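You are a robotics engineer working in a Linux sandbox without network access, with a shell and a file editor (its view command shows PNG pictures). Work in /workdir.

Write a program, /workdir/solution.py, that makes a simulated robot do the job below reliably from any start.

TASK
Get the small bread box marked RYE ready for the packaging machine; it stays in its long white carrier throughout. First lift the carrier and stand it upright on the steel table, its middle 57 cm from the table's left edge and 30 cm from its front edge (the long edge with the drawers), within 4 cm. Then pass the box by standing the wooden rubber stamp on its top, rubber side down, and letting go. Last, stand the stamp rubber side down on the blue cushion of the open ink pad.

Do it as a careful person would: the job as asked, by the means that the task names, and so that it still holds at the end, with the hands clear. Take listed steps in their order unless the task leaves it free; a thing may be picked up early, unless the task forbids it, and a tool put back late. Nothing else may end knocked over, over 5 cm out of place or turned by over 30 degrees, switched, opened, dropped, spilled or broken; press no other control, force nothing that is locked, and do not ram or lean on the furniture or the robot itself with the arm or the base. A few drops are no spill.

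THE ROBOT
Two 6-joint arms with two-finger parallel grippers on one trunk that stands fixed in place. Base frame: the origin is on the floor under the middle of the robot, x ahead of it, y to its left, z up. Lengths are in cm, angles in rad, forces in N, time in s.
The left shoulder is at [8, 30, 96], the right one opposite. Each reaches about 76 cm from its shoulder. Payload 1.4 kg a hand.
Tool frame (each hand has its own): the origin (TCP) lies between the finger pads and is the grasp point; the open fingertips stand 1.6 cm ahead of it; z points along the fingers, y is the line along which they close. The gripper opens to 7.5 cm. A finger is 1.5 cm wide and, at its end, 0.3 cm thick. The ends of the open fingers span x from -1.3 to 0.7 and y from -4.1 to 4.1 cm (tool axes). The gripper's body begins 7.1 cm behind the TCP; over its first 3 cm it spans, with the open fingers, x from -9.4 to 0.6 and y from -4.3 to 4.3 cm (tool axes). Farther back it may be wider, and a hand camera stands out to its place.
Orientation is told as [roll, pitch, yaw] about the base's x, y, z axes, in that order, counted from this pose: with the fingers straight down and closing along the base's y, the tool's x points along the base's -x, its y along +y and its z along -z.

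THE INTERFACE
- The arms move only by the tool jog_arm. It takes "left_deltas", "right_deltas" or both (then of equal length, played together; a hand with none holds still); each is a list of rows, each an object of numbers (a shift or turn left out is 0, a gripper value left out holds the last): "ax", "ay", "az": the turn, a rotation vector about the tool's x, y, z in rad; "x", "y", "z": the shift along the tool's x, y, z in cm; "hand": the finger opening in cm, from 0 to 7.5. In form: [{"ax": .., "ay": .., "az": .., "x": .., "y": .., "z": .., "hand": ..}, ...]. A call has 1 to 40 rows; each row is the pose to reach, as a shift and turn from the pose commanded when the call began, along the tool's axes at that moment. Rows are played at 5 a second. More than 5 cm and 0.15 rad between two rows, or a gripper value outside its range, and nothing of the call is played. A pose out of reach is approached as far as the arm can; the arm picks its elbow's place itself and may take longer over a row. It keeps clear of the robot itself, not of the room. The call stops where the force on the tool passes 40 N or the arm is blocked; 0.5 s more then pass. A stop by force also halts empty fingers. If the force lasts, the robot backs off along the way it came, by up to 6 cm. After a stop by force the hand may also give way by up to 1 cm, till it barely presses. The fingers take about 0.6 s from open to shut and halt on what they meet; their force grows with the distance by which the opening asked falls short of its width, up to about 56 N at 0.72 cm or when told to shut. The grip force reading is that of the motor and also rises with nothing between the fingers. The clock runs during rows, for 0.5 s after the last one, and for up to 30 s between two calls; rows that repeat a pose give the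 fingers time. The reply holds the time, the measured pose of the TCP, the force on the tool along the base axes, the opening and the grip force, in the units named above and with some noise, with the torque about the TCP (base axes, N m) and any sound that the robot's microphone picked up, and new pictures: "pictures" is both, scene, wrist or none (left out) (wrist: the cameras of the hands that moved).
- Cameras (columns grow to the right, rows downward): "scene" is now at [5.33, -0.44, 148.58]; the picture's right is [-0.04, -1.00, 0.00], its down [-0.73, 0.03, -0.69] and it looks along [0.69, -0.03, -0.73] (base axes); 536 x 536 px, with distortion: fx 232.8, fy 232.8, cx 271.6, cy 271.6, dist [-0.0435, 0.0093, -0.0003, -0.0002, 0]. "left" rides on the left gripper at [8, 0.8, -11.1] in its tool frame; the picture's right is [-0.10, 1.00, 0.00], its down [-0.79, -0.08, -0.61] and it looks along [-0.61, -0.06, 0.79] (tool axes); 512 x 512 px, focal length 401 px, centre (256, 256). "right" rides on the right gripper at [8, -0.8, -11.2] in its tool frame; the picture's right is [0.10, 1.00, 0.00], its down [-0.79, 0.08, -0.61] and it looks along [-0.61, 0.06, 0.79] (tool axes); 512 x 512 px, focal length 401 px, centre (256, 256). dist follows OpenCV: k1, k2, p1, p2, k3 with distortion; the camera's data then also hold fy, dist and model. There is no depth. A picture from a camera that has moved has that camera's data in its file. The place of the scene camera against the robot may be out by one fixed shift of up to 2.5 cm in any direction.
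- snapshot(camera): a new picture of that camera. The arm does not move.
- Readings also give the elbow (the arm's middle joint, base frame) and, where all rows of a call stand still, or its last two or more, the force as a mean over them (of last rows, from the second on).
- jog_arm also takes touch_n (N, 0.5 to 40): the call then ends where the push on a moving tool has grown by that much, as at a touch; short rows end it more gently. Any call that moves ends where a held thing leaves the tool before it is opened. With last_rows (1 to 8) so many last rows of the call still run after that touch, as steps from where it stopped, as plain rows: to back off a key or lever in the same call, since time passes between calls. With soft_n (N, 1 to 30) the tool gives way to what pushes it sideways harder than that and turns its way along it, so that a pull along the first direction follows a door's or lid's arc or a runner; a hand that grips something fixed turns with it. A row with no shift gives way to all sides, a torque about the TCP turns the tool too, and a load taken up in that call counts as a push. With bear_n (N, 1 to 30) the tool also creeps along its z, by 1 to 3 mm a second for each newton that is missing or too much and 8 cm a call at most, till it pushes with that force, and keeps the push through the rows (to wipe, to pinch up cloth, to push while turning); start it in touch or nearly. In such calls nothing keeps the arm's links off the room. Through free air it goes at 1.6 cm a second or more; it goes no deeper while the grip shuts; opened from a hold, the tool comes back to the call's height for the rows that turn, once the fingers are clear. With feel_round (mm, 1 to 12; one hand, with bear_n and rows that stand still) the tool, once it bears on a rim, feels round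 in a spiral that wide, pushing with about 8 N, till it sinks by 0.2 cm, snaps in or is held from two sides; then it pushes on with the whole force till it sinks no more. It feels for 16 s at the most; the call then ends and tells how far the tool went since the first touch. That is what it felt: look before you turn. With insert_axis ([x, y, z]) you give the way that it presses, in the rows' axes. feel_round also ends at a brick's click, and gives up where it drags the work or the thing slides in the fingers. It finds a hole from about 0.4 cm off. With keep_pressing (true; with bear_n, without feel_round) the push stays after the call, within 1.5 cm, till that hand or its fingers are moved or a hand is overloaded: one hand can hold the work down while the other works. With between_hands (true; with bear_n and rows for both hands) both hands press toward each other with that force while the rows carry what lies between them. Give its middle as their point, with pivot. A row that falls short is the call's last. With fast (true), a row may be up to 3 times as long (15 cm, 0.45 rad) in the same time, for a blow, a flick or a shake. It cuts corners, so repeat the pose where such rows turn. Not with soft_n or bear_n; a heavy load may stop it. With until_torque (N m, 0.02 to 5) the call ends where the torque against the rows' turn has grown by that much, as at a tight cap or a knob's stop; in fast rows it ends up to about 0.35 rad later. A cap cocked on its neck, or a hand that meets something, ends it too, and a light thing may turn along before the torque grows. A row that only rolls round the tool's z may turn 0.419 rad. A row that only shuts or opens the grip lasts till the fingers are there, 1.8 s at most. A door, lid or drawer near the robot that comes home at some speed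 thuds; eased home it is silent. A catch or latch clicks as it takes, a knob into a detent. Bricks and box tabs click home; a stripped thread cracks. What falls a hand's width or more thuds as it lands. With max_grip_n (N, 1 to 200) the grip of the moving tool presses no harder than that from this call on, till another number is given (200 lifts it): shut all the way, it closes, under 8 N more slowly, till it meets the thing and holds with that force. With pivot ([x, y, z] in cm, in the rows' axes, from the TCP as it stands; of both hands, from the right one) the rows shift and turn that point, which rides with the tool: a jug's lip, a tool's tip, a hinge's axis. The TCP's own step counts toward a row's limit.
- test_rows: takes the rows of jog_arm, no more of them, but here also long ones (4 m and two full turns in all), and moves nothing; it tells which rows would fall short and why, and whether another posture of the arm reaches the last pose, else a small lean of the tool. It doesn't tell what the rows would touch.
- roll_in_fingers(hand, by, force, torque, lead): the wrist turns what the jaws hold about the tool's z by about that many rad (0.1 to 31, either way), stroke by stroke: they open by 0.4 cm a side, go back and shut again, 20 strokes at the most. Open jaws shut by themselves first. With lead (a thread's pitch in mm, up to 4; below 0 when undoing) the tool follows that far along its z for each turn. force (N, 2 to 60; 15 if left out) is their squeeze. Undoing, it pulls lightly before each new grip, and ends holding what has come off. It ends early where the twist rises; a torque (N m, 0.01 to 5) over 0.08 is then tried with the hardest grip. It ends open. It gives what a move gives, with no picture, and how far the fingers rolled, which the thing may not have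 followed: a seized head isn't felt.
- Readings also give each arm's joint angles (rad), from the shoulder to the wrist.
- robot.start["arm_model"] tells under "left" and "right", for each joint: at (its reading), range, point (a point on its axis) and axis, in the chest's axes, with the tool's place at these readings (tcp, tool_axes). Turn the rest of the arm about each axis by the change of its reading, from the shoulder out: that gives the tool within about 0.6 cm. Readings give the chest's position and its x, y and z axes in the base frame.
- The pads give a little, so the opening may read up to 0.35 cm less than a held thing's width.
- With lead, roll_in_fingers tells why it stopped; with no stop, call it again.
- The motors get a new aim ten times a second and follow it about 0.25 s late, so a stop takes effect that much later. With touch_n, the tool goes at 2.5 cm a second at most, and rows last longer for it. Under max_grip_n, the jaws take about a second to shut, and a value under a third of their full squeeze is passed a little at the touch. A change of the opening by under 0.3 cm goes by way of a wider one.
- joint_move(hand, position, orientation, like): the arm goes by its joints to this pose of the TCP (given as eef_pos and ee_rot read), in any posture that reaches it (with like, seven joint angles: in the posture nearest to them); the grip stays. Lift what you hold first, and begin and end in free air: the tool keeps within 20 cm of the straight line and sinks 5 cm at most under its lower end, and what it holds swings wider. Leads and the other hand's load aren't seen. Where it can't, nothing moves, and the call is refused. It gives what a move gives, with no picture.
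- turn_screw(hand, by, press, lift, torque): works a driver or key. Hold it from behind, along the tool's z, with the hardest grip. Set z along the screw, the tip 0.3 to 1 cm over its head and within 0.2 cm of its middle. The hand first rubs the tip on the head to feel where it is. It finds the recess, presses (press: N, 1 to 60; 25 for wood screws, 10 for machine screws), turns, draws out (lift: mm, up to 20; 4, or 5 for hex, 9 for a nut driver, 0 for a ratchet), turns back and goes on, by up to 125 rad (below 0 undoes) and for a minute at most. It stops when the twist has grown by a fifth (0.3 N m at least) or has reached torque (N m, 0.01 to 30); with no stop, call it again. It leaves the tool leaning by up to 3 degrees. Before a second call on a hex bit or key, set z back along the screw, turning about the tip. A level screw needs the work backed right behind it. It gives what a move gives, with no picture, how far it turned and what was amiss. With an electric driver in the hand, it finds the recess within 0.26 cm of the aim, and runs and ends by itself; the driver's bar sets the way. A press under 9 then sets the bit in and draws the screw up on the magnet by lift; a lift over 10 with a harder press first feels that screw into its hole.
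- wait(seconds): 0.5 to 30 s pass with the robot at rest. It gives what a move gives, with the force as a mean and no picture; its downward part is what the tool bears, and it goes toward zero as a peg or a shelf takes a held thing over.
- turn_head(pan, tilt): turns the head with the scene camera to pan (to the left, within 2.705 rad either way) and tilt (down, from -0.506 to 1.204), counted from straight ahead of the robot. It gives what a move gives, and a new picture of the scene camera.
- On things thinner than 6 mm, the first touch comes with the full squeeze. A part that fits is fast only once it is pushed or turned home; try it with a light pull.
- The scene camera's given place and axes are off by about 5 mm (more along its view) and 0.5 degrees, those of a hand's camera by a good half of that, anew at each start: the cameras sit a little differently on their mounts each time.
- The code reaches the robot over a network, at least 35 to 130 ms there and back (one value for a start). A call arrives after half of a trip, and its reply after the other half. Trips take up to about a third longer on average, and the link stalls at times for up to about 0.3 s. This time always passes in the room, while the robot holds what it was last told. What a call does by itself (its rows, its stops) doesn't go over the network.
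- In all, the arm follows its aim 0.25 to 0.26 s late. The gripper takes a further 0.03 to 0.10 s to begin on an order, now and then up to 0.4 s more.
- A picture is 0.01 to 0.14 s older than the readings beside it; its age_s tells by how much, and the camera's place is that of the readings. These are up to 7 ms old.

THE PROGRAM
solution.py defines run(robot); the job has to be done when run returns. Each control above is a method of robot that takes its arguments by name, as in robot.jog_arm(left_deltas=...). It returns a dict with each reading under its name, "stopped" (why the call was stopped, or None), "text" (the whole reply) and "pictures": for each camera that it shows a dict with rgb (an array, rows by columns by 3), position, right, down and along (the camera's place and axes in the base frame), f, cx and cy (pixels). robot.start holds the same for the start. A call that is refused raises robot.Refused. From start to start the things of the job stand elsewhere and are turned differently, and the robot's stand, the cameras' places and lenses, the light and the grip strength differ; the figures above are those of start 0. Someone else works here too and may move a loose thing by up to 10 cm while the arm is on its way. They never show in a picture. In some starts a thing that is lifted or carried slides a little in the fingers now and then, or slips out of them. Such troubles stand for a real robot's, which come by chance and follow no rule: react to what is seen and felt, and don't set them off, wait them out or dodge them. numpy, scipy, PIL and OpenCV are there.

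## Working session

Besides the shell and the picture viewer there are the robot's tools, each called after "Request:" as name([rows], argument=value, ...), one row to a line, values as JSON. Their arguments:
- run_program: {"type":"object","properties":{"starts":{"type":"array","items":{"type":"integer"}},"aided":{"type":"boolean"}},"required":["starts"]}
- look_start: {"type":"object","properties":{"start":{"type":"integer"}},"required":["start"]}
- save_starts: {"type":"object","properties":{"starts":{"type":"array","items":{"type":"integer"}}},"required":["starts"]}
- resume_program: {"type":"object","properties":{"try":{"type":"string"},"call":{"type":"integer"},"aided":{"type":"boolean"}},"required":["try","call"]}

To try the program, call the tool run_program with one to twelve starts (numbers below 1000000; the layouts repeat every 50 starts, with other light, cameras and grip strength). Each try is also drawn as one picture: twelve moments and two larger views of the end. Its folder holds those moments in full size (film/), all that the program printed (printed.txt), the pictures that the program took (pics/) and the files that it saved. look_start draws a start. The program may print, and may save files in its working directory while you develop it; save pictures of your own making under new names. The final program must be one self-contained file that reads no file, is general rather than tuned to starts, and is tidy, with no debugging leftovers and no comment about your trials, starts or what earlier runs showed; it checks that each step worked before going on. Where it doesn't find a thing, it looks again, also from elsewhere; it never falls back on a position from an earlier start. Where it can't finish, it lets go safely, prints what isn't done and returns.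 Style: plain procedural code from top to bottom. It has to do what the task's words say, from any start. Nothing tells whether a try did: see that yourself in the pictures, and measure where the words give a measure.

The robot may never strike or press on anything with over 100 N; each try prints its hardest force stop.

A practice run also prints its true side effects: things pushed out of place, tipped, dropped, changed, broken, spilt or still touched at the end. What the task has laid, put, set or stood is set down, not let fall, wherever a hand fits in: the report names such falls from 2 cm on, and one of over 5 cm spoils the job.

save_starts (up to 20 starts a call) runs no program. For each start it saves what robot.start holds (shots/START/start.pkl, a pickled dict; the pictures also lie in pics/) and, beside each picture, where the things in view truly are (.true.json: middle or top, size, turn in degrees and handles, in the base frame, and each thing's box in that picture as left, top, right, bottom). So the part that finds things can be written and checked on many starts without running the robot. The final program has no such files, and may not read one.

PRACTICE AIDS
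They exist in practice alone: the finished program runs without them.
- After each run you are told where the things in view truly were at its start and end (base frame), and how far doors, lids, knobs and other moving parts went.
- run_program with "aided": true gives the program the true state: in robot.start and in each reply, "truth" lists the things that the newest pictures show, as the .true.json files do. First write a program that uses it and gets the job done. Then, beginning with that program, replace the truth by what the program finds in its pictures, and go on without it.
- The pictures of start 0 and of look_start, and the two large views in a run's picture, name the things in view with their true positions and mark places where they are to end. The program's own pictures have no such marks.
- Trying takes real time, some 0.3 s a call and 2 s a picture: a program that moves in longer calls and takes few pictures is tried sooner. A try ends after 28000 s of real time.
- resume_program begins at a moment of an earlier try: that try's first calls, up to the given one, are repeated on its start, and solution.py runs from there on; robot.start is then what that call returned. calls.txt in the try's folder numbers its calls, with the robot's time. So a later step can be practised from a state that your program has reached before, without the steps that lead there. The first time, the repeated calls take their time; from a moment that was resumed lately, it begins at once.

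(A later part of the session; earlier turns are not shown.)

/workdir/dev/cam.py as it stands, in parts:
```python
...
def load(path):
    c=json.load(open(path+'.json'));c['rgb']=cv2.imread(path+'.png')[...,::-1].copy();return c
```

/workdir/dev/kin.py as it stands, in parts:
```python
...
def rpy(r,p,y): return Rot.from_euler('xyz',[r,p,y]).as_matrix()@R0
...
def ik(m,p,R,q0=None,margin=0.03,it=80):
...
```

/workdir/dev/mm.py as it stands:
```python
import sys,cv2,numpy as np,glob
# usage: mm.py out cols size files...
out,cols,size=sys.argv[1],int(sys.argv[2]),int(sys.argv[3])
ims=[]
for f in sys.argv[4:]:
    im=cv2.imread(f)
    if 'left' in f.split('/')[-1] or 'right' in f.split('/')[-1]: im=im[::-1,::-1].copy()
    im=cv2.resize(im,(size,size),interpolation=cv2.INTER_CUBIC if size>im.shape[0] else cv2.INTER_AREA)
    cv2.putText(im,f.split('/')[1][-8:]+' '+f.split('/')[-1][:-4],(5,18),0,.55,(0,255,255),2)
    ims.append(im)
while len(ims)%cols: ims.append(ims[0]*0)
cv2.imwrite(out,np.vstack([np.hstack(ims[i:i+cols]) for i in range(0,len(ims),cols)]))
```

```bash
cd /workdir; grep -v -E "^(chest|head|left_elbow|right_elbow|left_ft|right_ft|.*joints allow)" runs/005_start0/printed.txt | cut -c1-220; python3 dev/mm.py dev/m.png 4 480 $(ls runs/005_start0/pics/{003,004,006,008,010,014}_{left,right}.png)
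```

```text
left aim [39.7 30.1 97.5] err [-0.01 -0.01 -0.67] [0.  0.9 0. ] F [-2.0, 0.5, -2.7] w 7.49 0.1 None 1.2
right aim [ 30.7 -30.2  97.5] err [-0.02 -0.05 -0.41] [ 0.   0.8 -0.1] F [-0.4, 1.2, -2.0] w 7.49 0.0 None 1.2
left aim [ 36  30 108] err [-0.16  0.07  0.75] [ 0.  -0.6 -0.1] F [1.7, -0.6, 1.0] w 7.49 0.1 None 3.5
right aim [ 36 -30 108] err [-0.2   0.04  0.46] [-0.3 -0.3  0.2] F [0.9, 0.2, 0.3] w 7.49 0.0 None 3.5
left aim [ 44.    3.6 104.4] err [-0.22  0.28 -0.5 ] [ 0.7  0.3 -0.1] F [-1.5, 1.3, -0.1] w 7.49 0.1 None 6.1
right aim [ 47.  -34.  103.8] err [-0.09  0.05  0.45] [ 0.5 -0.5 -0.5] F [-1.6, 1.2, 1.0] w 7.49 0.0 None 6.1
left aim [ 52.    3.6 101.4] err [-0.31 -0.21  0.27] [-0.6 -0.2  0.3] F [-4.1, 3.5, 0.8] w 7.49 0.1 None 7.3
right aim [ 55.  -34.  100.8] err [-0.11  0.05 -0.49] [0.1 0.5 0.2] F [-8.5, -0.3, -1.1] w 7.49 0.0 None 7.3
left aim [52.   3.6 97.4] err [ 0.45 -0.22  0.95] [-0.7 -0.9  0.1] F [0.2, -0.7, 2.2] w 7.49 0.0 None 8.9
right aim [ 55.  -34.   96.8] err [ 0.56 -0.23  1.35] [-0.6 -2.  -0.1] F [-0.3, -0.7, 3.8] w 7.49 0.0 None 8.9
left aim [52.   3.6 97.4] err [ 0.12 -0.1  -0.08] [ 0.1 -0.1 -0.2] F [3.0, -2.0, 1.9] w 7.49 0.1 None 9.8
right aim [ 55.  -34.   96.8] err [ 0.64 -0.22  1.46] [-0.8 -3.1 -0.2] F [-1.4, -0.6, 5.9] w 7.49 0.0 None 9.8
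clock: 11.4
left_eef_pos: [52.16, 3.57, 97.3]
left_ee_rot: [0.009, -1.223, -0.01]
left_force: [-0.3, -0.5, 2.4]
left_mean force: [0.14, -0.3, 1.84]
left_gripper_width: 7.49
left_gripper_force: 0.0
left_joint angles: [0.689, 0.379, 0.0, 1.852, -0.222, 2.211, 0.271]
right_eef_pos: [55.64, -34.27, 98.28]
right_ee_rot: [-0.046, -1.276, 0.04]
right_force: [0.5, -0.6, 5.4]
right_mean force: [-0.24, -0.37, 5.56]
right_gripper_width: 7.49
right_gripper_force: 0.1
right_joint angles: [-0.117, 0.164, 0.0, 2.169, -0.468, 1.464, -0.045]
left aim [52.2  3.6 97.3] err [0.66 1.21 0.25] [ 0.6 -0.6  1.7] F [-1.4, 5.4, 1.4] w 0.93 56.0 None 13.4
right aim [ 55.6 -34.3  98.3] err [-0.09  0.04 -0.06] [0.  0.  1.9] F [0.1, -3.8, 5.6] w 3.94 56.4 None 13.4
    walled loaf carrier [55.6, -14.1, 92.9] -3.0 0 [86.0, 99.8]
    small rye bread box [56.1, -14.1, 92.0] -93.0 0 [86.5, 97.5]
clock: 15.0
left_eef_pos: [52.82, 4.78, 97.55]
left_ee_rot: [0.039, -1.234, -0.009]
left_force: [-0.6, 5.4, 0.8]
left_mean force: [-0.84, 5.52, 1.68]
left_gripper_width: 0.93
left_gripper_force: 55.6
left_joint angles: [0.668, 0.377, 0.0, 1.852, -0.227, 2.225, 0.258]
right_eef_pos: [55.55, -34.23, 98.22]
right_ee_rot: [-0.043, -1.276, 0.07]
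right_force: [0.7, -3.0, 5.2]
right_mean force: [-0.02, -4.1, 4.89]
right_gripper_width: 3.94
right_gripper_force: 55.3
right_joint angles: [-0.129, 0.162, 0.0, 2.171, -0.466, 1.424, -0.058]
left aim [ 52.    3.6 102.4] err [-0.26  1.35 -3.68] [1.7 4.8 1. ] F [2.7, 5.8, -5.2] w 0.9 56.2 None 16.8
right aim [ 55.  -34.  101.8] err [-0.23  0.06 -3.12] [-0.   3.5  2. ] F [-2.0, -7.5, -5.3] w 3.94 55.8 None 16.8
    walled loaf carrier [54.3, -13.9, 93.5] -3.0 5 [86.0, 101.0]
    small rye bread box [54.7, -13.9, 92.6] -93.0 5 [86.5, 98.6]
clock: 18.3
left_eef_pos: [51.73, 4.95, 98.71]
left_ee_rot: [0.071, -1.138, -0.051]
left_force: [3.6, 7.0, -5.6]
left_mean force: [3.07, 6.66, -4.68]
left_gripper_width: 0.9
left_gripper_force: 56.6
left_joint angles: [0.667, 0.342, 0.0, 1.766, 0.003, 2.192, 0.304]
right_eef_pos: [54.76, -33.99, 98.69]
right_ee_rot: [0.002, -1.161, 0.033]
right_force: [-0.9, -7.2, -6.3]
right_mean force: [-1.21, -7.82, -5.79]
right_gripper_width: 3.94
right_gripper_force: 55.7
right_joint angles: [-0.126, 0.134, 0.0, 2.075, -0.223, 1.424, -0.063]
left aim [ 52.    3.6 102.4] err [-0.71  1.3  -3.07] [2.5 5.8 0.4] F [2.9, 11.2, -7.6] w 0.9 56.6 None 19.7
right aim [ 55.  -34.  101.8] err [-0.94  0.04 -2.81] [0.1 5.7 1.4] F [1.6, -10.0, -7.9] w 3.94 55.7 None 19.7
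    walled loaf carrier [53.5, -14.0, 93.8] -3.0 7 [86.0, 101.6]
    small rye bread box [53.8, -13.9, 92.8] -93.0 7 [86.6, 99.1]
left aim [ 60.2  -1.2 102.4] err [-0.39  0.55  1.29] [ 3.7  1.  -0.5] F [4.9, 8.6, -4.7] w 0.9 55.7 None 21.9
right aim [ 63.2 -38.8 101.8] err [-1.28 -0.68  0.53] [1.1 1.2 0.6] F [-9.8, -6.6, -7.2] w 3.94 56.1 None 21.9
    walled loaf carrier [62.1, -19.3, 97.6] -4.0 4 [89.7, 105.6]
    small rye bread box [62.6, -19.2, 96.7] -94.0 4 [90.7, 102.7]
left aim [ 66.5  -4.  101.4] err [-1.05  0.89  1.66] [ 2.5  0.  -0.6] F [-1.0, 10.3, -4.2] w 0.86 55.4 None 23.5
right aim [ 69.5 -41.6 100.8] err [-1.6  -0.39  0.61] [0.8 0.8 0.7] F [-13.6, -5.5, -5.9] w 3.94 56.0 None 23.5
    walled loaf carrier [68.0, -21.9, 96.6] -4.0 3 [88.7, 104.4]
    small rye bread box [68.5, -21.8, 95.6] -94.0 3 [89.7, 101.6]
clock: 23.5
left_eef_pos: [65.45, -3.11, 103.06]
left_ee_rot: [0.129, -1.218, -0.131]
left_force: [-1.0, 10.3, -4.2]
left_gripper_width: 0.86
left_gripper_force: 55.4
left_joint angles: [0.635, 1.134, 0.0, 0.319, 0.543, 2.168, 0.202]
left hand out of reach, approached as far as the arm can: row 5 (row 5: the arm is stretched; short by 0.8 cm and 0.0 rad)
right_eef_pos: [67.9, -42.04, 101.42]
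right_ee_rot: [0.04, -1.208, -0.025]
right_force: [-13.6, -5.5, -5.9]
right_gripper_width: 3.94
right_gripper_force: 56.0
right_joint angles: [-0.253, 0.632, 0.0, 1.306, 0.01, 1.318, -0.084]
left aim [ 68.5  -6.  100.4] err [-2.95  2.93  1.77] [ 3.1  0.7 -0.3] F [0.9, 9.9, -5.3] w 0.86 56.0 None 24.3
right aim [ 71.5 -43.6  99.8] err [-3.06  1.6   1.08] [1.1 0.9 1.3] F [-17.7, -4.0, -7.2] w 3.94 56.2 None 24.3
    walled loaf carrier [68.4, -21.8, 96.1] -4.0 4 [88.2, 104.1]
    small rye bread box [68.8, -21.7, 95.2] -93.0 4 [89.2, 101.2]
clock: 24.3
left_eef_pos: [65.55, -3.07, 102.17]
left_ee_rot: [0.15, -1.206, -0.146]
left_force: [0.9, 9.9, -5.3]
left_gripper_width: 0.86
left_gripper_force: 56.0
left_joint angles: [0.634, 1.154, 0.0, 0.311, 0.548, 2.169, 0.204]
left hand out of reach, approached as far as the arm can: row 1 (row 1: the arm is stretched; short by 1.0 cm and 0.0 rad)
right_eef_pos: [68.44, -42.05, 100.89]
right_ee_rot: [0.054, -1.206, -0.028]
right_force: [-17.7, -4.0, -7.2]
right_gripper_width: 3.94
right_gripper_force: 56.2
right_joint angles: [-0.253, 0.66, 0.0, 1.278, 0.01, 1.307, -0.082]
left aim [65.6 -3.1 98.7] err [ 0.62 -0.51 -0.2 ] [ 0.2 -0.6  0.2] F [-0.7, 10.8, -6.9] w 0.86 56.1 None 26.1
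right aim [ 68.4 -42.   97.4] err [ 0.62 -0.31  1.19] [-1.  -0.6  1.4] F [-3.8, -9.8, 1.2] w 3.94 56.0 None 26.1
    walled loaf carrier [69.0, -22.3, 93.1] -3.0 1 [86.0, 100.2]
    small rye bread box [69.5, -22.2, 92.2] -93.0 1 [86.5, 97.8]
clock: 26.1
left_eef_pos: [66.17, -3.58, 98.47]
left_ee_rot: [0.009, -1.232, -0.005]
left_force: [-0.7, 10.8, -6.9]
left_gripper_width: 0.86
left_gripper_force: 56.1
left_joint angles: [0.632, 1.059, 0.0, 0.665, 0.258, 2.164, 0.237]
right_eef_pos: [69.06, -42.36, 98.58]
right_ee_rot: [-0.051, -1.232, 0.072]
right_force: [-3.8, -9.8, 1.2]
right_gripper_width: 3.94
right_gripper_force: 56.0
right_joint angles: [-0.251, 0.693, 0.0, 1.339, -0.11, 1.318, -0.11]
left aim [66.2 -3.6 98.5] err [-1.49 -5.1   6.81] [-9.5 -9.  -3.4] F [2.6, -3.3, 0.3] w 4.99 0.0 None 27.7
right aim [ 69.1 -42.4  98.6] err [1.23 0.06 1.74] [-0.6 -4.2 -7.5] F [-0.8, 0.2, -1.3] w 5.06 0.1 None 27.7
    walled loaf carrier [69.0, -22.4, 92.9] -3.0 0 [86.0, 99.8]
    small rye bread box [69.5, -22.4, 92.0] -93.0 0 [86.5, 97.5]
left aim [ 56.7  -8.7 109.3] err [0.2  0.35 0.37] [-1.1 -0.9 -0.1] F [4.2, -3.9, -0.5] w 4.99 0.1 None 28.9
right aim [ 62.3 -42.3 104.3] err [ 0.62 -0.04  0.68] [ 0.1 -1.8 -0.7] F [8.4, -1.5, 0.5] w 5.06 0.0 None 28.9
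    walled loaf carrier [69.0, -22.4, 92.9] -3.0 0 [86.0, 99.8]
    small rye bread box [69.5, -22.4, 92.0] -93.0 0 [86.5, 97.5]
```

View /workdir/dev/m.png

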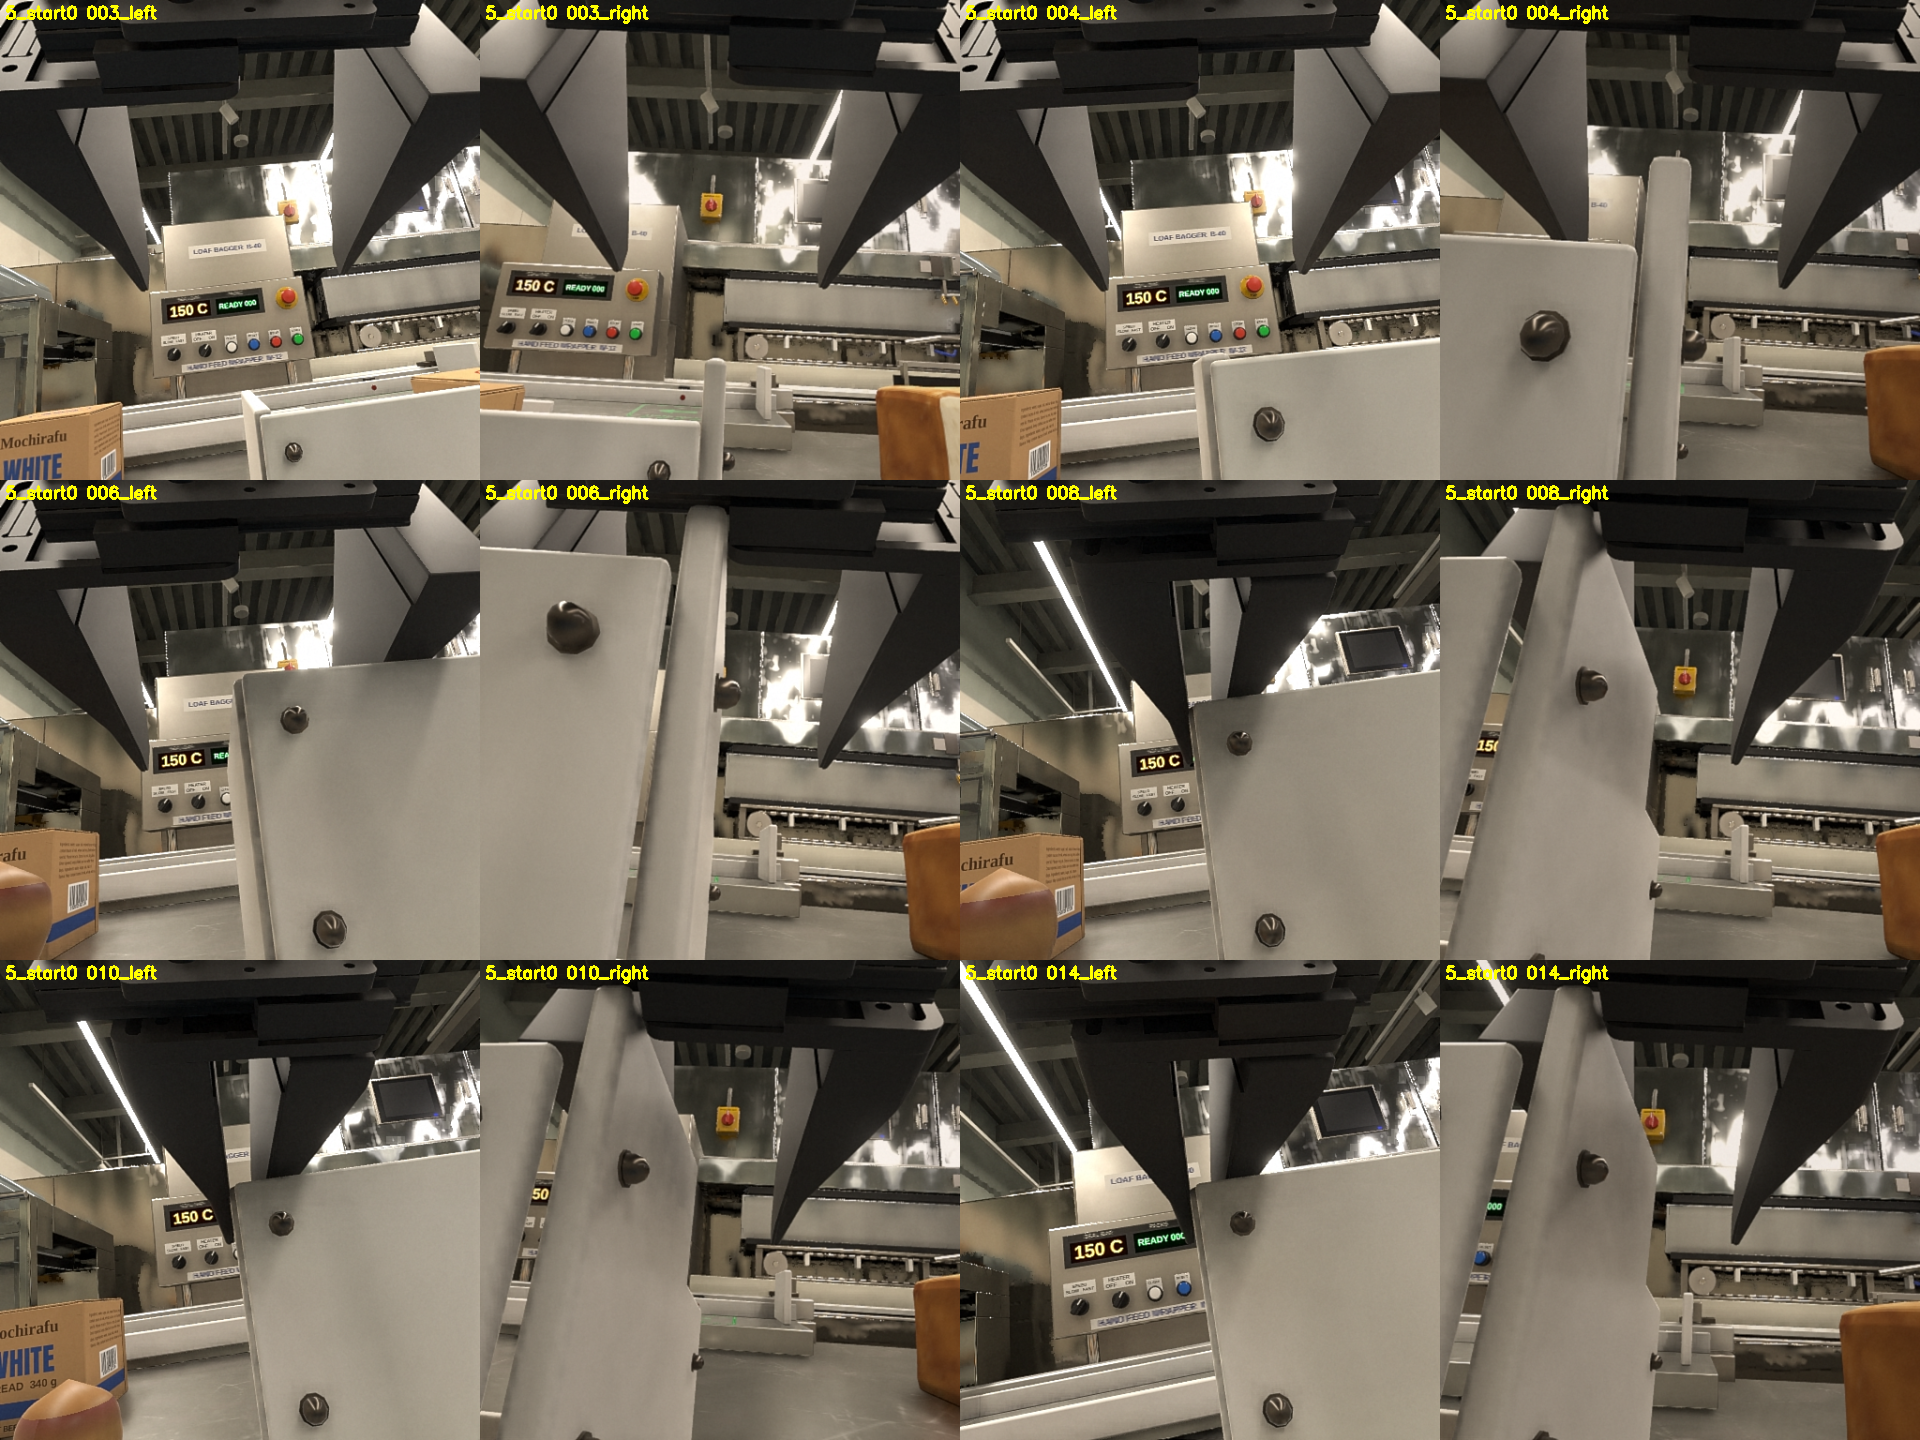

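```bash
cd /workdir/dev; cat > reach.py <<'E'
from kin import *
d=pickle.load(open('../shots/0/start.pkl','rb'));M=d['arm_model']
def ok(h,p,R):
    q,e=ik(M[h],p,R,it=150)
    return e<0.15 and q[3]>0.22
def Rz(a): return Rot.from_euler('z',a,degrees=True).as_matrix()
for G in [(71,-25),(76,-20),(81,-15),(71,-15),(66,-20)]:
  G=np.array([*G,86.]);u=G-[6,30,86];u/=np.linalg.norm(u)
  for al,xg in [(30,-3.5),(25,-3.5),(20,-3.5),(15,-3),(12,-2.5)]:
    a=np.radians(al);z=11.95-(xg+5.9)*np.tan(a)+.65/np.cos(a)
    out=[]
    for psi in (0,8,16):
        lo,hi=-6,12
        for k in range(7):
            m=(lo+hi)/2
            if ok('left',G-m*u+Rz(psi)@[xg,19,z+1],rpy(0,a-np.pi/2,np.radians(psi))):hi=m
            else: lo=m
        s=max(hi,0)
        r=[b for b in (30,20,10,0) if ok('right',G-s*u+Rz(psi)@[-2,-18.65,13.5],rpy(0,np.radians(b-90),np.radians(psi)))]
        out.append((psi,round(hi,1),r[:1]))
    print(G[:2],al,xg,'tip depth',round(12-(z-1.6*np.sin(a)-.6*np.cos(a)),2),out)
E
python3 reach.py
```

```text
[ 71. -25.] 30 -3.5 tip depth 2.0 [(0, 4.7, [30]), (8, 4.8, [30]), (16, 6.0, [30])]
[ 71. -25.] 25 -3.5 tip depth 1.67 [(0, 3.0, [30]), (8, 3.1, [30]), (16, 4.4, [30])]
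[ 71. -25.] 20 -3.5 tip depth 1.34 [(0, 1.5, [30]), (8, 1.6, [30]), (16, 2.9, [20])]
[ 71. -25.] 15 -3 tip depth 1.15 [(0, 0.3, [30]), (8, 0.5, [30]), (16, 1.5, [20])]
[ 71. -25.] 12 -2.5 tip depth 1.03 [(0, -0.1, [30]), (8, -0.1, [30]), (16, 0.8, [20])]
[ 76. -20.] 30 -3.5 tip depth 2.0 [(0, 6.1, [30]), (8, 5.5, [30]), (16, 6.0, [20])]
[ 76. -20.] 25 -3.5 tip depth 1.67 [(0, 4.3, [30]), (8, 3.8, [30]), (16, 4.4, [20])]
[ 76. -20.] 20 -3.5 tip depth 1.34 [(0, 2.7, [30]), (8, 2.3, [20]), (16, 2.9, [10])]
[ 76. -20.] 15 -3 tip depth 1.15 [(0, 1.6, [30]), (8, 1.2, [20]), (16, 1.6, [10])]
[ 76. -20.] 12 -2.5 tip depth 1.03 [(0, 1.3, [30]), (8, 0.8, [20]), (16, 1.0, [10])]
[ 81. -15.] 30 -3.5 tip depth 2.0 [(0, 8.2, [30]), (8, 7.1, [20]), (16, 7.1, [10])]
[ 81. -15.] 25 -3.5 tip depth 1.67 [(0, 6.4, [30]), (8, 5.4, [20]), (16, 5.4, [10])]
[ 81. -15.] 20 -3.5 tip depth 1.34 [(0, 4.7, [20]), (8, 3.8, [10]), (16, 3.8, [0])]
[ 81. -15.] 15 -3 tip depth 1.15 [(0, 3.7, [20]), (8, 2.7, [10]), (16, 2.6, [0])]
[ 81. -15.] 12 -2.5 tip depth 1.03 [(0, 3.3, [20]), (8, 2.3, [10]), (16, 2.2, [])]
[ 71. -15.] 30 -3.5 tip depth 2.0 [(0, -0.8, [30]), (8, -1.5, [30]), (16, -1.1, [20])]
[ 71. -15.] 25 -3.5 tip depth 1.67 [(0, -2.6, [30]), (8, -3.2, [30]), (16, -2.8, [20])]
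[ 71. -15.] 20 -3.5 tip depth 1.34 [(0, -4.2, [30]), (8, -4.7, [30]), (16, -4.3, [20])]
[ 71. -15.] 15 -3 tip depth 1.15 [(0, -5.3, [30]), (8, -5.9, [30]), (16, -5.4, [20])]
[ 71. -15.] 12 -2.5 tip depth 1.03 [(0, -5.6, [30]), (8, -5.9, [30]), (16, -5.9, [20])]
[ 66. -20.] 30 -3.5 tip depth 2.0 [(0, -2.2, [30]), (8, -2.3, [30]), (16, -1.2, [30])]
[ 66. -20.] 25 -3.5 tip depth 1.67 [(0, -4.0, [30]), (8, -3.9, [30]), (16, -2.8, [30])]
[ 66. -20.] 20 -3.5 tip depth 1.34 [(0, -5.6, [30]), (8, -5.6, [30]), (16, -4.3, [30])]
[ 66. -20.] 15 -3 tip depth 1.15 [(0, -5.9, [30]), (8, -5.9, [30]), (16, -5.7, [30])]
[ 66. -20.] 12 -2.5 tip depth 1.03 [(0, -5.9, [30]), (8, -5.9, [30]), (16, -5.9, [30])]
```

```bash
cd /workdir; cat > dev/base.py <<'E'
import numpy as np, cv2, pickle
from scipy.spatial.transform import Rotation as Rot
R0=np.diag([-1.,1,-1])
S={};AIM={};LOG=[]
HANDS=('left','right')
IDX=[0,1,3,4,5,6]
def rpy(r,p,y): return Rot.from_euler('xyz',np.radians([r,p,y])).as_matrix()@R0
def att(dip,head): return rpy(0,dip-90,head)
def Rz(a): return Rot.from_euler('z',a,degrees=True).as_matrix()
def pose(h):
    r=S['r']; return np.array(r[h+'_eef_pos']),Rot.from_euler('xyz',r[h+'_ee_rot']).as_matrix()@R0
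def rod(a,t):
    K=np.array([[0,-a[2],a[1]],[a[2],0,-a[0]],[-a[1],a[0],0]])
    return np.eye(3)+np.sin(t)*K+(1-np.cos(t))*K@K
def fk(m,q,chest=np.array([0,0,96.])):
    R=np.eye(3);t=np.zeros(3);pts=[];axs=[]
    for i in IDX:
        a=np.array(m['axis'][i]);a=a/np.linalg.norm(a);p=np.array(m['point'][i])
        pts.append(R@p+t+chest);axs.append(R@a)
        Q=rod(a,q[i]-m['at'][i])
        t=R@(p-Q@p)+t;R=R@Q
    return R@np.array(m['tcp'])+t+chest,R@np.array(m['tool_axes']).T,np.array(pts),np.array(axs)
def ik(m,p,R,q0=None,margin=0.0,it=150):
    q=np.array(m['at'] if q0 is None else q0,float)
    rg=np.array(m['range']);rg[3,0]=.25
    for k in range(it):
        P,Q,pts,axs=fk(m,q)
        e=np.r_[p-P,20*Rot.from_matrix(R@Q.T).as_rotvec()]
        if np.linalg.norm(e)<0.01:break
        J=np.vstack([np.cross(axs,P-pts).T,20*axs.T])
        d=J.T@np.linalg.solve(J@J.T+.3*np.eye(6),e)
        d*=min(1,0.3/np.abs(d).max())
        q[IDX]=np.clip(q[IDX]+d,rg[IDX,0]+margin,rg[IDX,1]-margin)
    return q,np.linalg.norm(e)
def note(r):
    S['r']=r
    LOG.append(({k:v for k,v in r.items() if k!='pictures'},dict(AIM)))
    pickle.dump(LOG,open('log.pkl','wb'))
    return r
def begin(robot):
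    S['r']=robot.start;S['robot']=robot;S['M']=robot.start['arm_model']
    for h in HANDS: AIM[h]=pose(h)
    note(robot.start)
def send(goals,hand=None,step=3.,turn=.12,hold=0,want=None,**kw):
    D={}
    for h,(p,R) in goals.items():
        p0,Q=AIM[h]; D[h]=(Q.T@(np.array(p)-p0),Rot.from_matrix(Q.T@R).as_rotvec())
    n=int(max(1,max(max(np.ceil(np.linalg.norm(d)/step),np.ceil(np.linalg.norm(w)/turn)) for d,w in D.values())))
    a={}
    for h,(d,w) in D.items():
        rows=[]
        for i in list(range(1,n+1))+[n]*hold:
            row=dict(zip(('x','y','z','ax','ay','az'),map(float,np.r_[d,w]*i/n)))
            if hand is not None: row['hand']=hand
            rows.append(row)
        a[h+'_deltas']=rows
    r=S['robot'].jog_arm(**a,**kw)
    for h,(p,R) in goals.items(): AIM[h]=(np.array(p,float),R)
    note(r)
    for h,(p,R) in (want or goals).items():
        p0,Q=pose(h)
        print(len(LOG)-1,h,'aim',np.round(p,1),'err',np.round(p0-p,2),np.round(np.degrees(Rot.from_matrix(Q@R.T).as_rotvec()),1),'F',r[h+'_force'],'w',r[h+'_gripper_width'],r[h+'_gripper_force'],'q3',r[h+'_joint angles'][3],r['stopped'],r['clock'])
    for l in r['text'].split('\n'):
        if not any(l.startswith(k) for k in ('clock','left_','right_','chest','head')) and 'joints allow' not in l: print('   TEXT',l)
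    return r
def settle(goals,n=2,tol=.3,**kw):
    for i in range(n):
        E={h:(p-pose(h)[0],R@pose(h)[1].T) for h,(p,R) in goals.items()}
        if max(np.linalg.norm(e[0]) for e in E.values())<tol: break
        send({h:(AIM[h][0]+e[0],e[1]@AIM[h][1]) for h,e in E.items()},want=goals,**kw)
def truth(name):
    return [t for t in S['r']['truth'] if t['name']==name][0]
def show(*names):
    for t in S['r']['truth']:
        if any(n in t['name'] for n in names or ('carrier','rye')) and 'centre' in t: print('   ',t['name'],t['centre'],t['yaw'],t['tilt'],t['foot_top_z'])
E
cat dev/base.py > solution.py; cat >> solution.py <<'E'
K=np.array([80,80,80,10,10,10.])*100
def loaded(h,p,R,w):
    m=S['M'][h];q,e=ik(m,p,R,S['r'][h+'_joint angles'])
    if e>.1: print('unreachable',h,e)
    P,Q,pts,axs=fk(m,q)
    tau=np.cross(axs,P+[2,0,0]-pts)[:,2]*w
    q[IDX]+=tau/K
    P2,Q2,_,_=fk(m,q)
    return P2,Rot.from_matrix(Q2).as_matrix()
def run(robot):
    begin(robot)
    C=np.array(truth('walled loaf carrier')['centre']);C[2]=86
    tb=truth('buffer table')['top'];G=np.array([tb[0]-9,tb[1]+14,86])
    L,Rr=pose('left'),pose('right')
    send({'left':(L[0]+[0,0,9],L[1]),'right':(Rr[0]+[0,0,9],Rr[1])})
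    send({'left':([36,30,108],att(30,0)),'right':([36,-30,108],att(30,0))})
    send({'left':(C+[-12,14,15],att(35,0)),'right':(C+[-12,-13,15],att(35,0))},pictures='both')
    zf=lambda x,c,al:11.85+c-(x+5.9)*np.tan(np.radians(al))+.65/np.cos(np.radians(al))
    off={'left':(np.array([-3,19,zf(-3,0,15)]),15),'right':(np.array([-2,-18.65,zf(-2,.4,10)]),10)}
    at=lambda c:{h:(c+o,att(a,0)) for h,(o,a) in off.items()}
    send(at(C+[-5,0,4]))
    send(at(C+[0,0,2]),step=1.5);settle(at(C+[0,0,2]))
    send({h:(AIM[h][0]-[0,0,2.5],AIM[h][1]) for h in HANDS},step=1,want=at(C),pictures='both')
    send(dict(AIM),hand=0,hold=3,pictures='both',want=at(C));show()
    g={h:pose(h) for h in HANDS}
    W={'left':6.,'right':6.}
    def carry(c,psi,f=1,step=1.5,**kw):
        want={h:(c+Rz(psi)@(g[h][0]-C),Rz(psi)@g[h][1]) for h in HANDS}
        send({h:loaded(h,*want[h],W[h]*f) for h in HANDS},want=want,step=step,pictures='scene',**kw);show()
        return want
    carry(C+[0,0,3],0)
    carry(C+[0,0,4],0)
    u=G-[6,30,86];u/=np.linalg.norm(u)
    for t in (.3,.6,.8):
        carry(C+(G-3*u-C)*t+[0,0,4],8*t)
    carry(G-4*u+[0,0,3],8)
    carry(G-3*u+[0,0,2],8)
    carry(G-2.7*u+[0,0,0],8,step=.7)
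    carry(G-2.7*u+[0,0,0],8,0,step=1)
    send(dict(AIM),hand=6,hold=3,pictures='both');show()
    send({h:(pose(h)[0]+[-8,0,4],pose(h)[1]) for h in off},pictures='both');show()
E
```

```text
(no output)
```

Request:
run_program(starts=[1], aided=true)

```text
start 1: the program ran to its end; ended at 30 s after 19 calls; force stops 0; side effects: carrier is still touched; picture: runs/006_start1/film.png
truly, at the start (base frame, cm): walled loaf carrier middle [58.2, -15.1, 92.9], turned 0.0 degrees; buffer table top [90.0, -29.0, 86.0], turned -90.0 degrees; rubber stamp middle [55.0, 20.2, 89.9], turned -166.0 degrees; small rye bread box middle [58.7, -15.0, 92.0], turned -90.0 degrees; ink pad top [72.4, 24.5, 87.4], turned 176.0 degrees; ink pad middle [72.2, 20.9, 86.8], turned 176.0 degrees; tool drawer middle [67.5, 6.0, 74.3], slid to 0.0 (shut 0.0, open 36.0)
truly, at the end (base frame, cm): walled loaf carrier middle [73.4, -14.4, 94.9], turned 7.0 degrees; rubber stamp middle [55.0, 20.2, 89.9], turned -166.0 degrees; small rye bread box middle [73.9, -14.2, 94.2], turned -83.0 degrees; ink pad middle [72.2, 20.9, 86.8], turned 176.0 degrees; tool drawer middle [67.5, 6.0, 74.3], slid to 0.0 (shut 0.0, open 36.0); bread block middle [90.0, -50.0, 91.9]; small white bread box middle [85.7, 26.0, 91.5], turned -92.0 degrees; supply drawer middle [67.5, -64.0, 74.3], slid to 0.0 (shut 0.0, open 36.0); writing pad middle [90.0, -70.0, 86.4], turned -94.0 degrees
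truly, parts that move: tool drawer slides from 0 (shut) to 360 (open) mm: 0 at the start, 0 to 0 on the way, 0 at the end; supply drawer slides from 0 (shut) to 360 (open) mm: 0 at the start, 0 to 0 on the way, 0 at the end; feed pusher slides from 0 (shut) to 1280 (open) mm: 0 at the start, 0 to 0 on the way, 0 at the end
3 0.782 None 21.7
    walled loaf carrier [77.7, -13.6, 96.8] 8.0 1 [89.7, 104.0]
    small rye bread box [78.1, -13.3, 96.0] -82.0 1 [90.3, 101.6]
unreachable left 2.315341104729851
15 left aim [73.2  4.8 99.9] err [-0.26 -0.05  0.59] [-0.3 -1.2  0.3] F [0.2, -0.8, -4.8] w 0.78 55.9 q3 0.344 None 22.9
15 right aim [ 79.6 -32.3 100.4] err [ 0.1  -0.1   1.13] [-1.  -1.5 -0.3] F [-19.7, 1.8, -8.5] w 0.78 55.9 q3 0.682 None 22.9
    walled loaf carrier [78.4, -13.9, 95.1] 8.0 0 [88.1, 102.1]
    small rye bread box [78.9, -13.7, 94.2] -82.0 0 [88.6, 99.7]
unreachable left 0.25265315289752166
16 left aim [73.4  4.7 97.9] err [-0.46 -0.16  0.31] [0.  0.5 0. ] F [2.5, -1.5, -0.5] w 0.75 56.4 q3 0.332 stopped in row 3 (right hand): the arm was blocked; the commanded pose is now the measured one 24.6
16 right aim [ 79.8 -32.4  98.4] err [-0.26 -0.14  0.72] [-1.5  0.7 -0.8] F [-2.7, 1.1, -2.4] w 0.78 56.5 q3 0.707 stopped in row 3 (right hand): the arm was blocked; the commanded pose is now the measured one 24.6
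   TEXT stops so far: 1
   TEXT stopped in row 3 (right hand): the arm was blocked; the commanded pose is now the measured one
    walled loaf carrier [78.3, -14.1, 93.0] 8.0 0 [86.0, 99.9]
    small rye bread box [78.7, -13.9, 92.0] -82.0 0 [86.5, 97.6]
unreachable left 0.25265315289748663
17 left aim [73.4  4.7 97.9] err [-0.56 -0.25 -0.06] [ 0.  -0.1 -0.6] F [3.1, -1.0, 4.3] w 0.78 55.9 q3 0.513 None 27.2
17 right aim [ 79.8 -32.4  98.4] err [-0.61 -0.2   0.26] [-1.2  0.2 -1. ] F [-2.6, 0.3, 3.0] w 0.78 55.6 q3 0.792 None 27.2
   TEXT stops so far: 1
    walled loaf carrier [78.2, -14.1, 92.9] 8.0 0 [86.0, 99.8]
    small rye bread box [78.6, -13.9, 92.0] -82.0 0 [86.5, 97.5]
18 left aim [73.4  4.7 97.7] err [-0.62  0.83 -0.18] [0.8 1.1 1. ] F [-0.8, 2.2, 4.8] w 5.97 0.1 q3 0.503 None 29.0
18 right aim [ 79.8 -32.4  98.4] err [-0.77 -1.3  -0.23] [-0.5  1.3 -2.3] F [3.8, -1.3, 4.3] w 5.94 0.1 q3 0.796 None 29.0
   TEXT stops so far: 1
    walled loaf carrier [78.1, -14.1, 92.9] 7.0 0 [86.0, 99.8]
    small rye bread box [78.6, -13.9, 92.0] -82.0 0 [86.5, 97.5]
19 left aim [ 64.8   5.5 101.5] err [-0.59  0.27 -4.29] [ 3.5  7.4 -0.6] F [9.8, -6.4, 0.5] w 5.97 0.4 q3 1.162 None 30.3
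19 right aim [ 71.  -33.7 102.1] err [-1.07 -0.15 -5.14] [ 0.3 10.7 -1.2] F [9.6, -1.1, -0.7] w 5.94 0.2 q3 1.367 None 30.3
   TEXT stops so far: 1
    walled loaf carrier [73.4, -14.4, 94.9] 7.0 27 [85.5, 104.3]
    small rye bread box [73.9, -14.2, 94.2] -83.0 27 [86.6, 101.8]
```

```bash
cd /workdir; cut -c1-200 runs/006_start1/printed.txt | head -60; ls runs/006_start1;  python3 dev/mm.py dev/m.png 4 480 $(ls runs/006_start1/pics/0{03,07,08,09}_{left,right}.png runs/006_start1/pics/0{06,07,08,15,18,19}_scene.png runs/006_start1/pics/0{18,19}_{left,right}.png 2>/dev/null)
```

```text
1 left aim [39.8 30.1 97.6] err [-0.12 -0.03 -0.75] [ 0.   0.9 -0. ] F [-1.1, 0.0, -2.8] w 7.51 0.0 q3 1.34 None 1.1
1 right aim [ 39.8 -29.7  97.4] err [-0.09  0.04 -0.5 ] [-0.   1.   0.1] F [-2.6, -0.3, -2.2] w 7.51 0.0 q3 1.335 None 1.1
2 left aim [ 36  30 108] err [-0.16  0.02  0.06] [ 0.1  0.5 -0. ] F [2.5, -0.3, 4.0] w 7.51 0.0 q3 2.162 None 3.6
2 right aim [ 36 -30 108] err [-0.07 -0.01  0.01] [-0.3  0.2  0. ] F [3.2, -1.0, 3.7] w 7.51 0.0 q3 2.169 None 3.6
3 left aim [ 46.2  -1.1 101. ] err [0.06 0.2  0.38] [-0.3 -0.3 -0.2] F [-4.8, 6.2, -2.7] w 7.51 0.1 q3 1.457 None 6.5
3 right aim [ 46.2 -28.1 101. ] err [-0.3  -0.06 -0.29] [-0.1  0.6  0.3] F [-5.0, -0.6, -2.5] w 7.51 0.1 q3 2.112 None 6.5
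4 left aim [ 50.2   3.9 101.7] err [ 0.05 -0.3  -0.47] [ 0.2  0.6 -0.3] F [3.4, -1.9, 1.4] w 7.51 0.1 q3 1.904 None 7.9
4 right aim [ 51.2 -33.8 102.2] err [-0.05  0.1   0.52] [-0.  -0.3 -0.1] F [1.3, 1.3, 3.4] w 7.51 0.1 q3 2.353 None 7.9
5 left aim [55.2  3.9 99.7] err [-0.35  0.09  0.08] [0.  0.2 0.4] F [-6.4, 4.5, -0.3] w 7.51 0.1 q3 1.787 None 9.3
5 right aim [ 56.2 -33.8 100.2] err [-0.47  0.   -0.22] [0.1 0.5 0.3] F [-4.8, 0.3, -0.4] w 7.51 0.0 q3 2.229 None 9.3
6 left aim [55.2  3.9 99.7] err [-0.03  0.02 -0.07] [ 0.1 -0.   0.1] F [-4.4, 3.0, 0.1] w 7.51 0.1 q3 1.78 None 10.1
6 right aim [ 56.2 -33.8 100.2] err [0.01 0.   0.12] [-0.1 -0.1 -0.1] F [-6.4, -0.2, -1.1] w 7.51 0.0 q3 2.211 None 10.1
7 left aim [55.2  3.9 97.7] err [ 0.27 -0.24  0.13] [-0.4 -0.5 -0.2] F [-0.5, -1.3, 1.1] w 7.51 0.0 q3 1.812 None 11.3
7 right aim [ 56.2 -33.8  98.2] err [ 0.49 -0.03  0.13] [-0.1 -0.8  0. ] F [0.2, -0.3, 2.6] w 7.51 0.2 q3 2.239 None 11.3
8 left aim [55.2  3.9 97.7] err [ 0.35 -0.17  0.16] [-0.4 -0.9 -0.1] F [-0.2, -0.9, 1.7] w 0.78 55.9 q3 1.815 None 13.2
8 right aim [ 56.2 -33.8  98.2] err [ 0.5  -0.12  0.15] [-3.4 -0.8  0.4] F [0.0, 1.0, 1.8] w 0.81 56.2 q3 2.239 None 13.2
    walled loaf carrier [58.2, -15.3, 92.9] 0.0 0 [86.0, 99.8]
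    small rye bread box [58.7, -15.1, 92.0] -90.0 0 [86.5, 97.5]
9 left aim [ 55.6   3.7 100.9] err [ 0.19 -0.23 -0.34] [-0.4 -0.5 -0.1] F [-1.4, 0.6, -9.0] w 0.78 55.9 q3 1.756 None 15.4
9 right aim [ 56.7 -33.9 101.4] err [-0.02 -0.26 -0.31] [-1.  -0.2 -0.6] F [-1.1, 1.7, -11.3] w 0.78 56.1 q3 2.192 None 15.4
    walled loaf carrier [58.3, -15.6, 95.2] 0.0 0 [88.3, 102.1]
    small rye bread box [58.8, -15.5, 94.3] -90.0 0 [88.8, 99.8]
10 left aim [ 55.6   3.7 101.9] err [ 0.25 -0.25 -0.32] [-0.4 -0.5 -0.1] F [3.5, -3.2, -7.4] w 0.78 56.4 q3 1.73 None 16.2
10 right aim [ 56.7 -33.9 102.4] err [ 0.02 -0.28 -0.4 ] [-0.9 -0.2 -0.7] F [3.6, 1.2, -11.7] w 0.78 56.0 q3 2.169 None 16.2
    walled loaf carrier [58.3, -15.6, 96.2] 0.0 0 [89.2, 103.1]
    small rye bread box [58.8, -15.5, 95.3] -90.0 0 [89.7, 100.8]
11 left aim [ 60.8   4.1 101.9] err [-0.26 -0.05  1.07] [-0.3 -1.7  0.3] F [-10.4, 5.5, -7.5] w 0.78 55.8 q3 1.496 None 17.7
11 right aim [ 63.6 -33.4 102.4] err [-0.08 -0.08  1.07] [-0.6 -1.8 -0.1] F [-11.6, 1.2, -6.5] w 0.78 56.4 q3 1.859 None 17.7
    walled loaf carrier [64.2, -14.9, 97.6] 3.0 1 [90.3, 104.8]
    small rye bread box [64.7, -14.8, 96.7] -87.0 1 [91.0, 102.4]
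12 left aim [ 66.1   4.4 101.9] err [-0.27 -0.12  1.32] [-0.2 -1.7  0.1] F [-9.6, 3.8, -8.6] w 0.78 55.6 q3 1.166 None 19.3
12 right aim [ 70.4 -32.9 102.4] err [-0.12 -0.13  1.39] [-0.6 -1.9 -0.3] F [-8.6, 0.9, -6.6] w 0.78 56.4 q3 1.48 None 19.3
    walled loaf carrier [70.2, -14.5, 97.8] 5.0 1 [90.5, 105.0]
    small rye bread box [70.7, -14.4, 96.9] -85.0 1 [91.2, 102.5]
13 left aim [ 69.6   4.6 101.9] err [-0.13 -0.27  1.44] [-0.2 -1.8 -0.2] F [-10.2, 4.6, -8.8] w 0.78 56.0 q3 0.84 None 20.6
13 right aim [ 75.  -32.6 102.4] err [-0.15 -0.19  1.61] [-0.6 -2.  -0.5] F [-17.8, 1.1, -7.6] w 0.78 55.7 q3 1.152 None 20.6
    walled loaf carrier [74.4, -14.4, 97.9] 6.0 1 [90.7, 105.1]
    small rye bread box [74.8, -14.2, 97.0] -84.0 1 [91.3, 102.7]
14 left aim [ 72.3   5.3 100.9] err [-0.12 -0.25  1.42] [-0.2 -2.  -0.1] F [-11.6, 4.8, -7.7] w 0.78 55.8 q3 0.527 None 21.7
14 right aim [ 78.7 -31.7 101.4] err [ 0.02 -0.28  1.67] [-0.6 -2.2 -0.5] F [-19.3, 0.8, -8.0] w 0.78 56.2 q3 0.782 None 21.7
    walled loaf carrier [77.7, -13.6, 96.8] 8.0 1 [89.7, 104.0]
    small rye bread box [78.1, -13.3, 96.0] -82.0 1 [90.3, 101.6]
unreachable left 2.315341104729851
15 left aim [73.2  4.8 99.9] err [-0.26 -0.05  0.59] [-0.3 -1.2  0.3] F [0.2, -0.8, -4.8] w 0.78 55.9 q3 0.344 None 22.9
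15 right aim [ 79.6 -32.3 100.4] err [ 0.1  -0.1   1.13] [-1.  -1.5 -0.3] F [-19.7, 1.8, -8.5] w 0.78 55.9 q3 0.682 None 22.9
    walled loaf carrier [78.4, -13.9, 95.1] 8.0 0 [88.1, 102.1]
    small rye bread box [78.9, -13.7, 94.2] -82.0 0 [88.6, 99.7]
unreachable left 0.25265315289752166
16 left aim [73.4  4.7 97.9] err [-0.46 -0.16  0.31] [0.  0.5 0. ] F [2.5, -1.5, -0.5] w 0.75 56.4 q3 0.332 stopped in row 3 (right hand): the arm was blocked; the commanded pose is now the measured o
16 right aim [ 79.8 -32.4  98.4] err [-0.26 -0.14  0.72] [-1.5  0.7 -0.8] F [-2.7, 1.1, -2.4] w 0.78 56.5 q3 0.707 stopped in row 3 (right hand): the arm was blocked; the commanded pose is now the mea
   TEXT stops so far: 1
   TEXT stopped in row 3 (right hand): the arm was blocked; the commanded pose is now the measured one
    walled loaf carrier [78.3, -14.1, 93.0] 8.0 0 [86.0, 99.9]
    small rye bread box [78.7, -13.9, 92.0] -82.0 0 [86.5, 97.6]
unreachable left 0.25265315289748663
17 left aim [73.4  4.7 97.9] err [-0.56 -0.25 -0.06] [ 0.  -0.1 -0.6] F [3.1, -1.0, 4.3] w 0.78 55.9 q3 0.513 None 27.2
17 right aim [ 79.8 -32.4  98.4] err [-0.61 -0.2   0.26] [-1.2  0.2 -1. ] F [-2.6, 0.3, 3.0] w 0.78 55.6 q3 0.792 None 27.2
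   TEXT stops so far: 1
    walled loaf carrier [78.2, -14.1, 92.9] 8.0 0 [86.0, 99.8]
    small rye bread box [78.6, -13.9, 92.0] -82.0 0 [86.5, 97.5]
calls.txt
film
film.png
log.pkl
pics
printed.txt
solution.py
```

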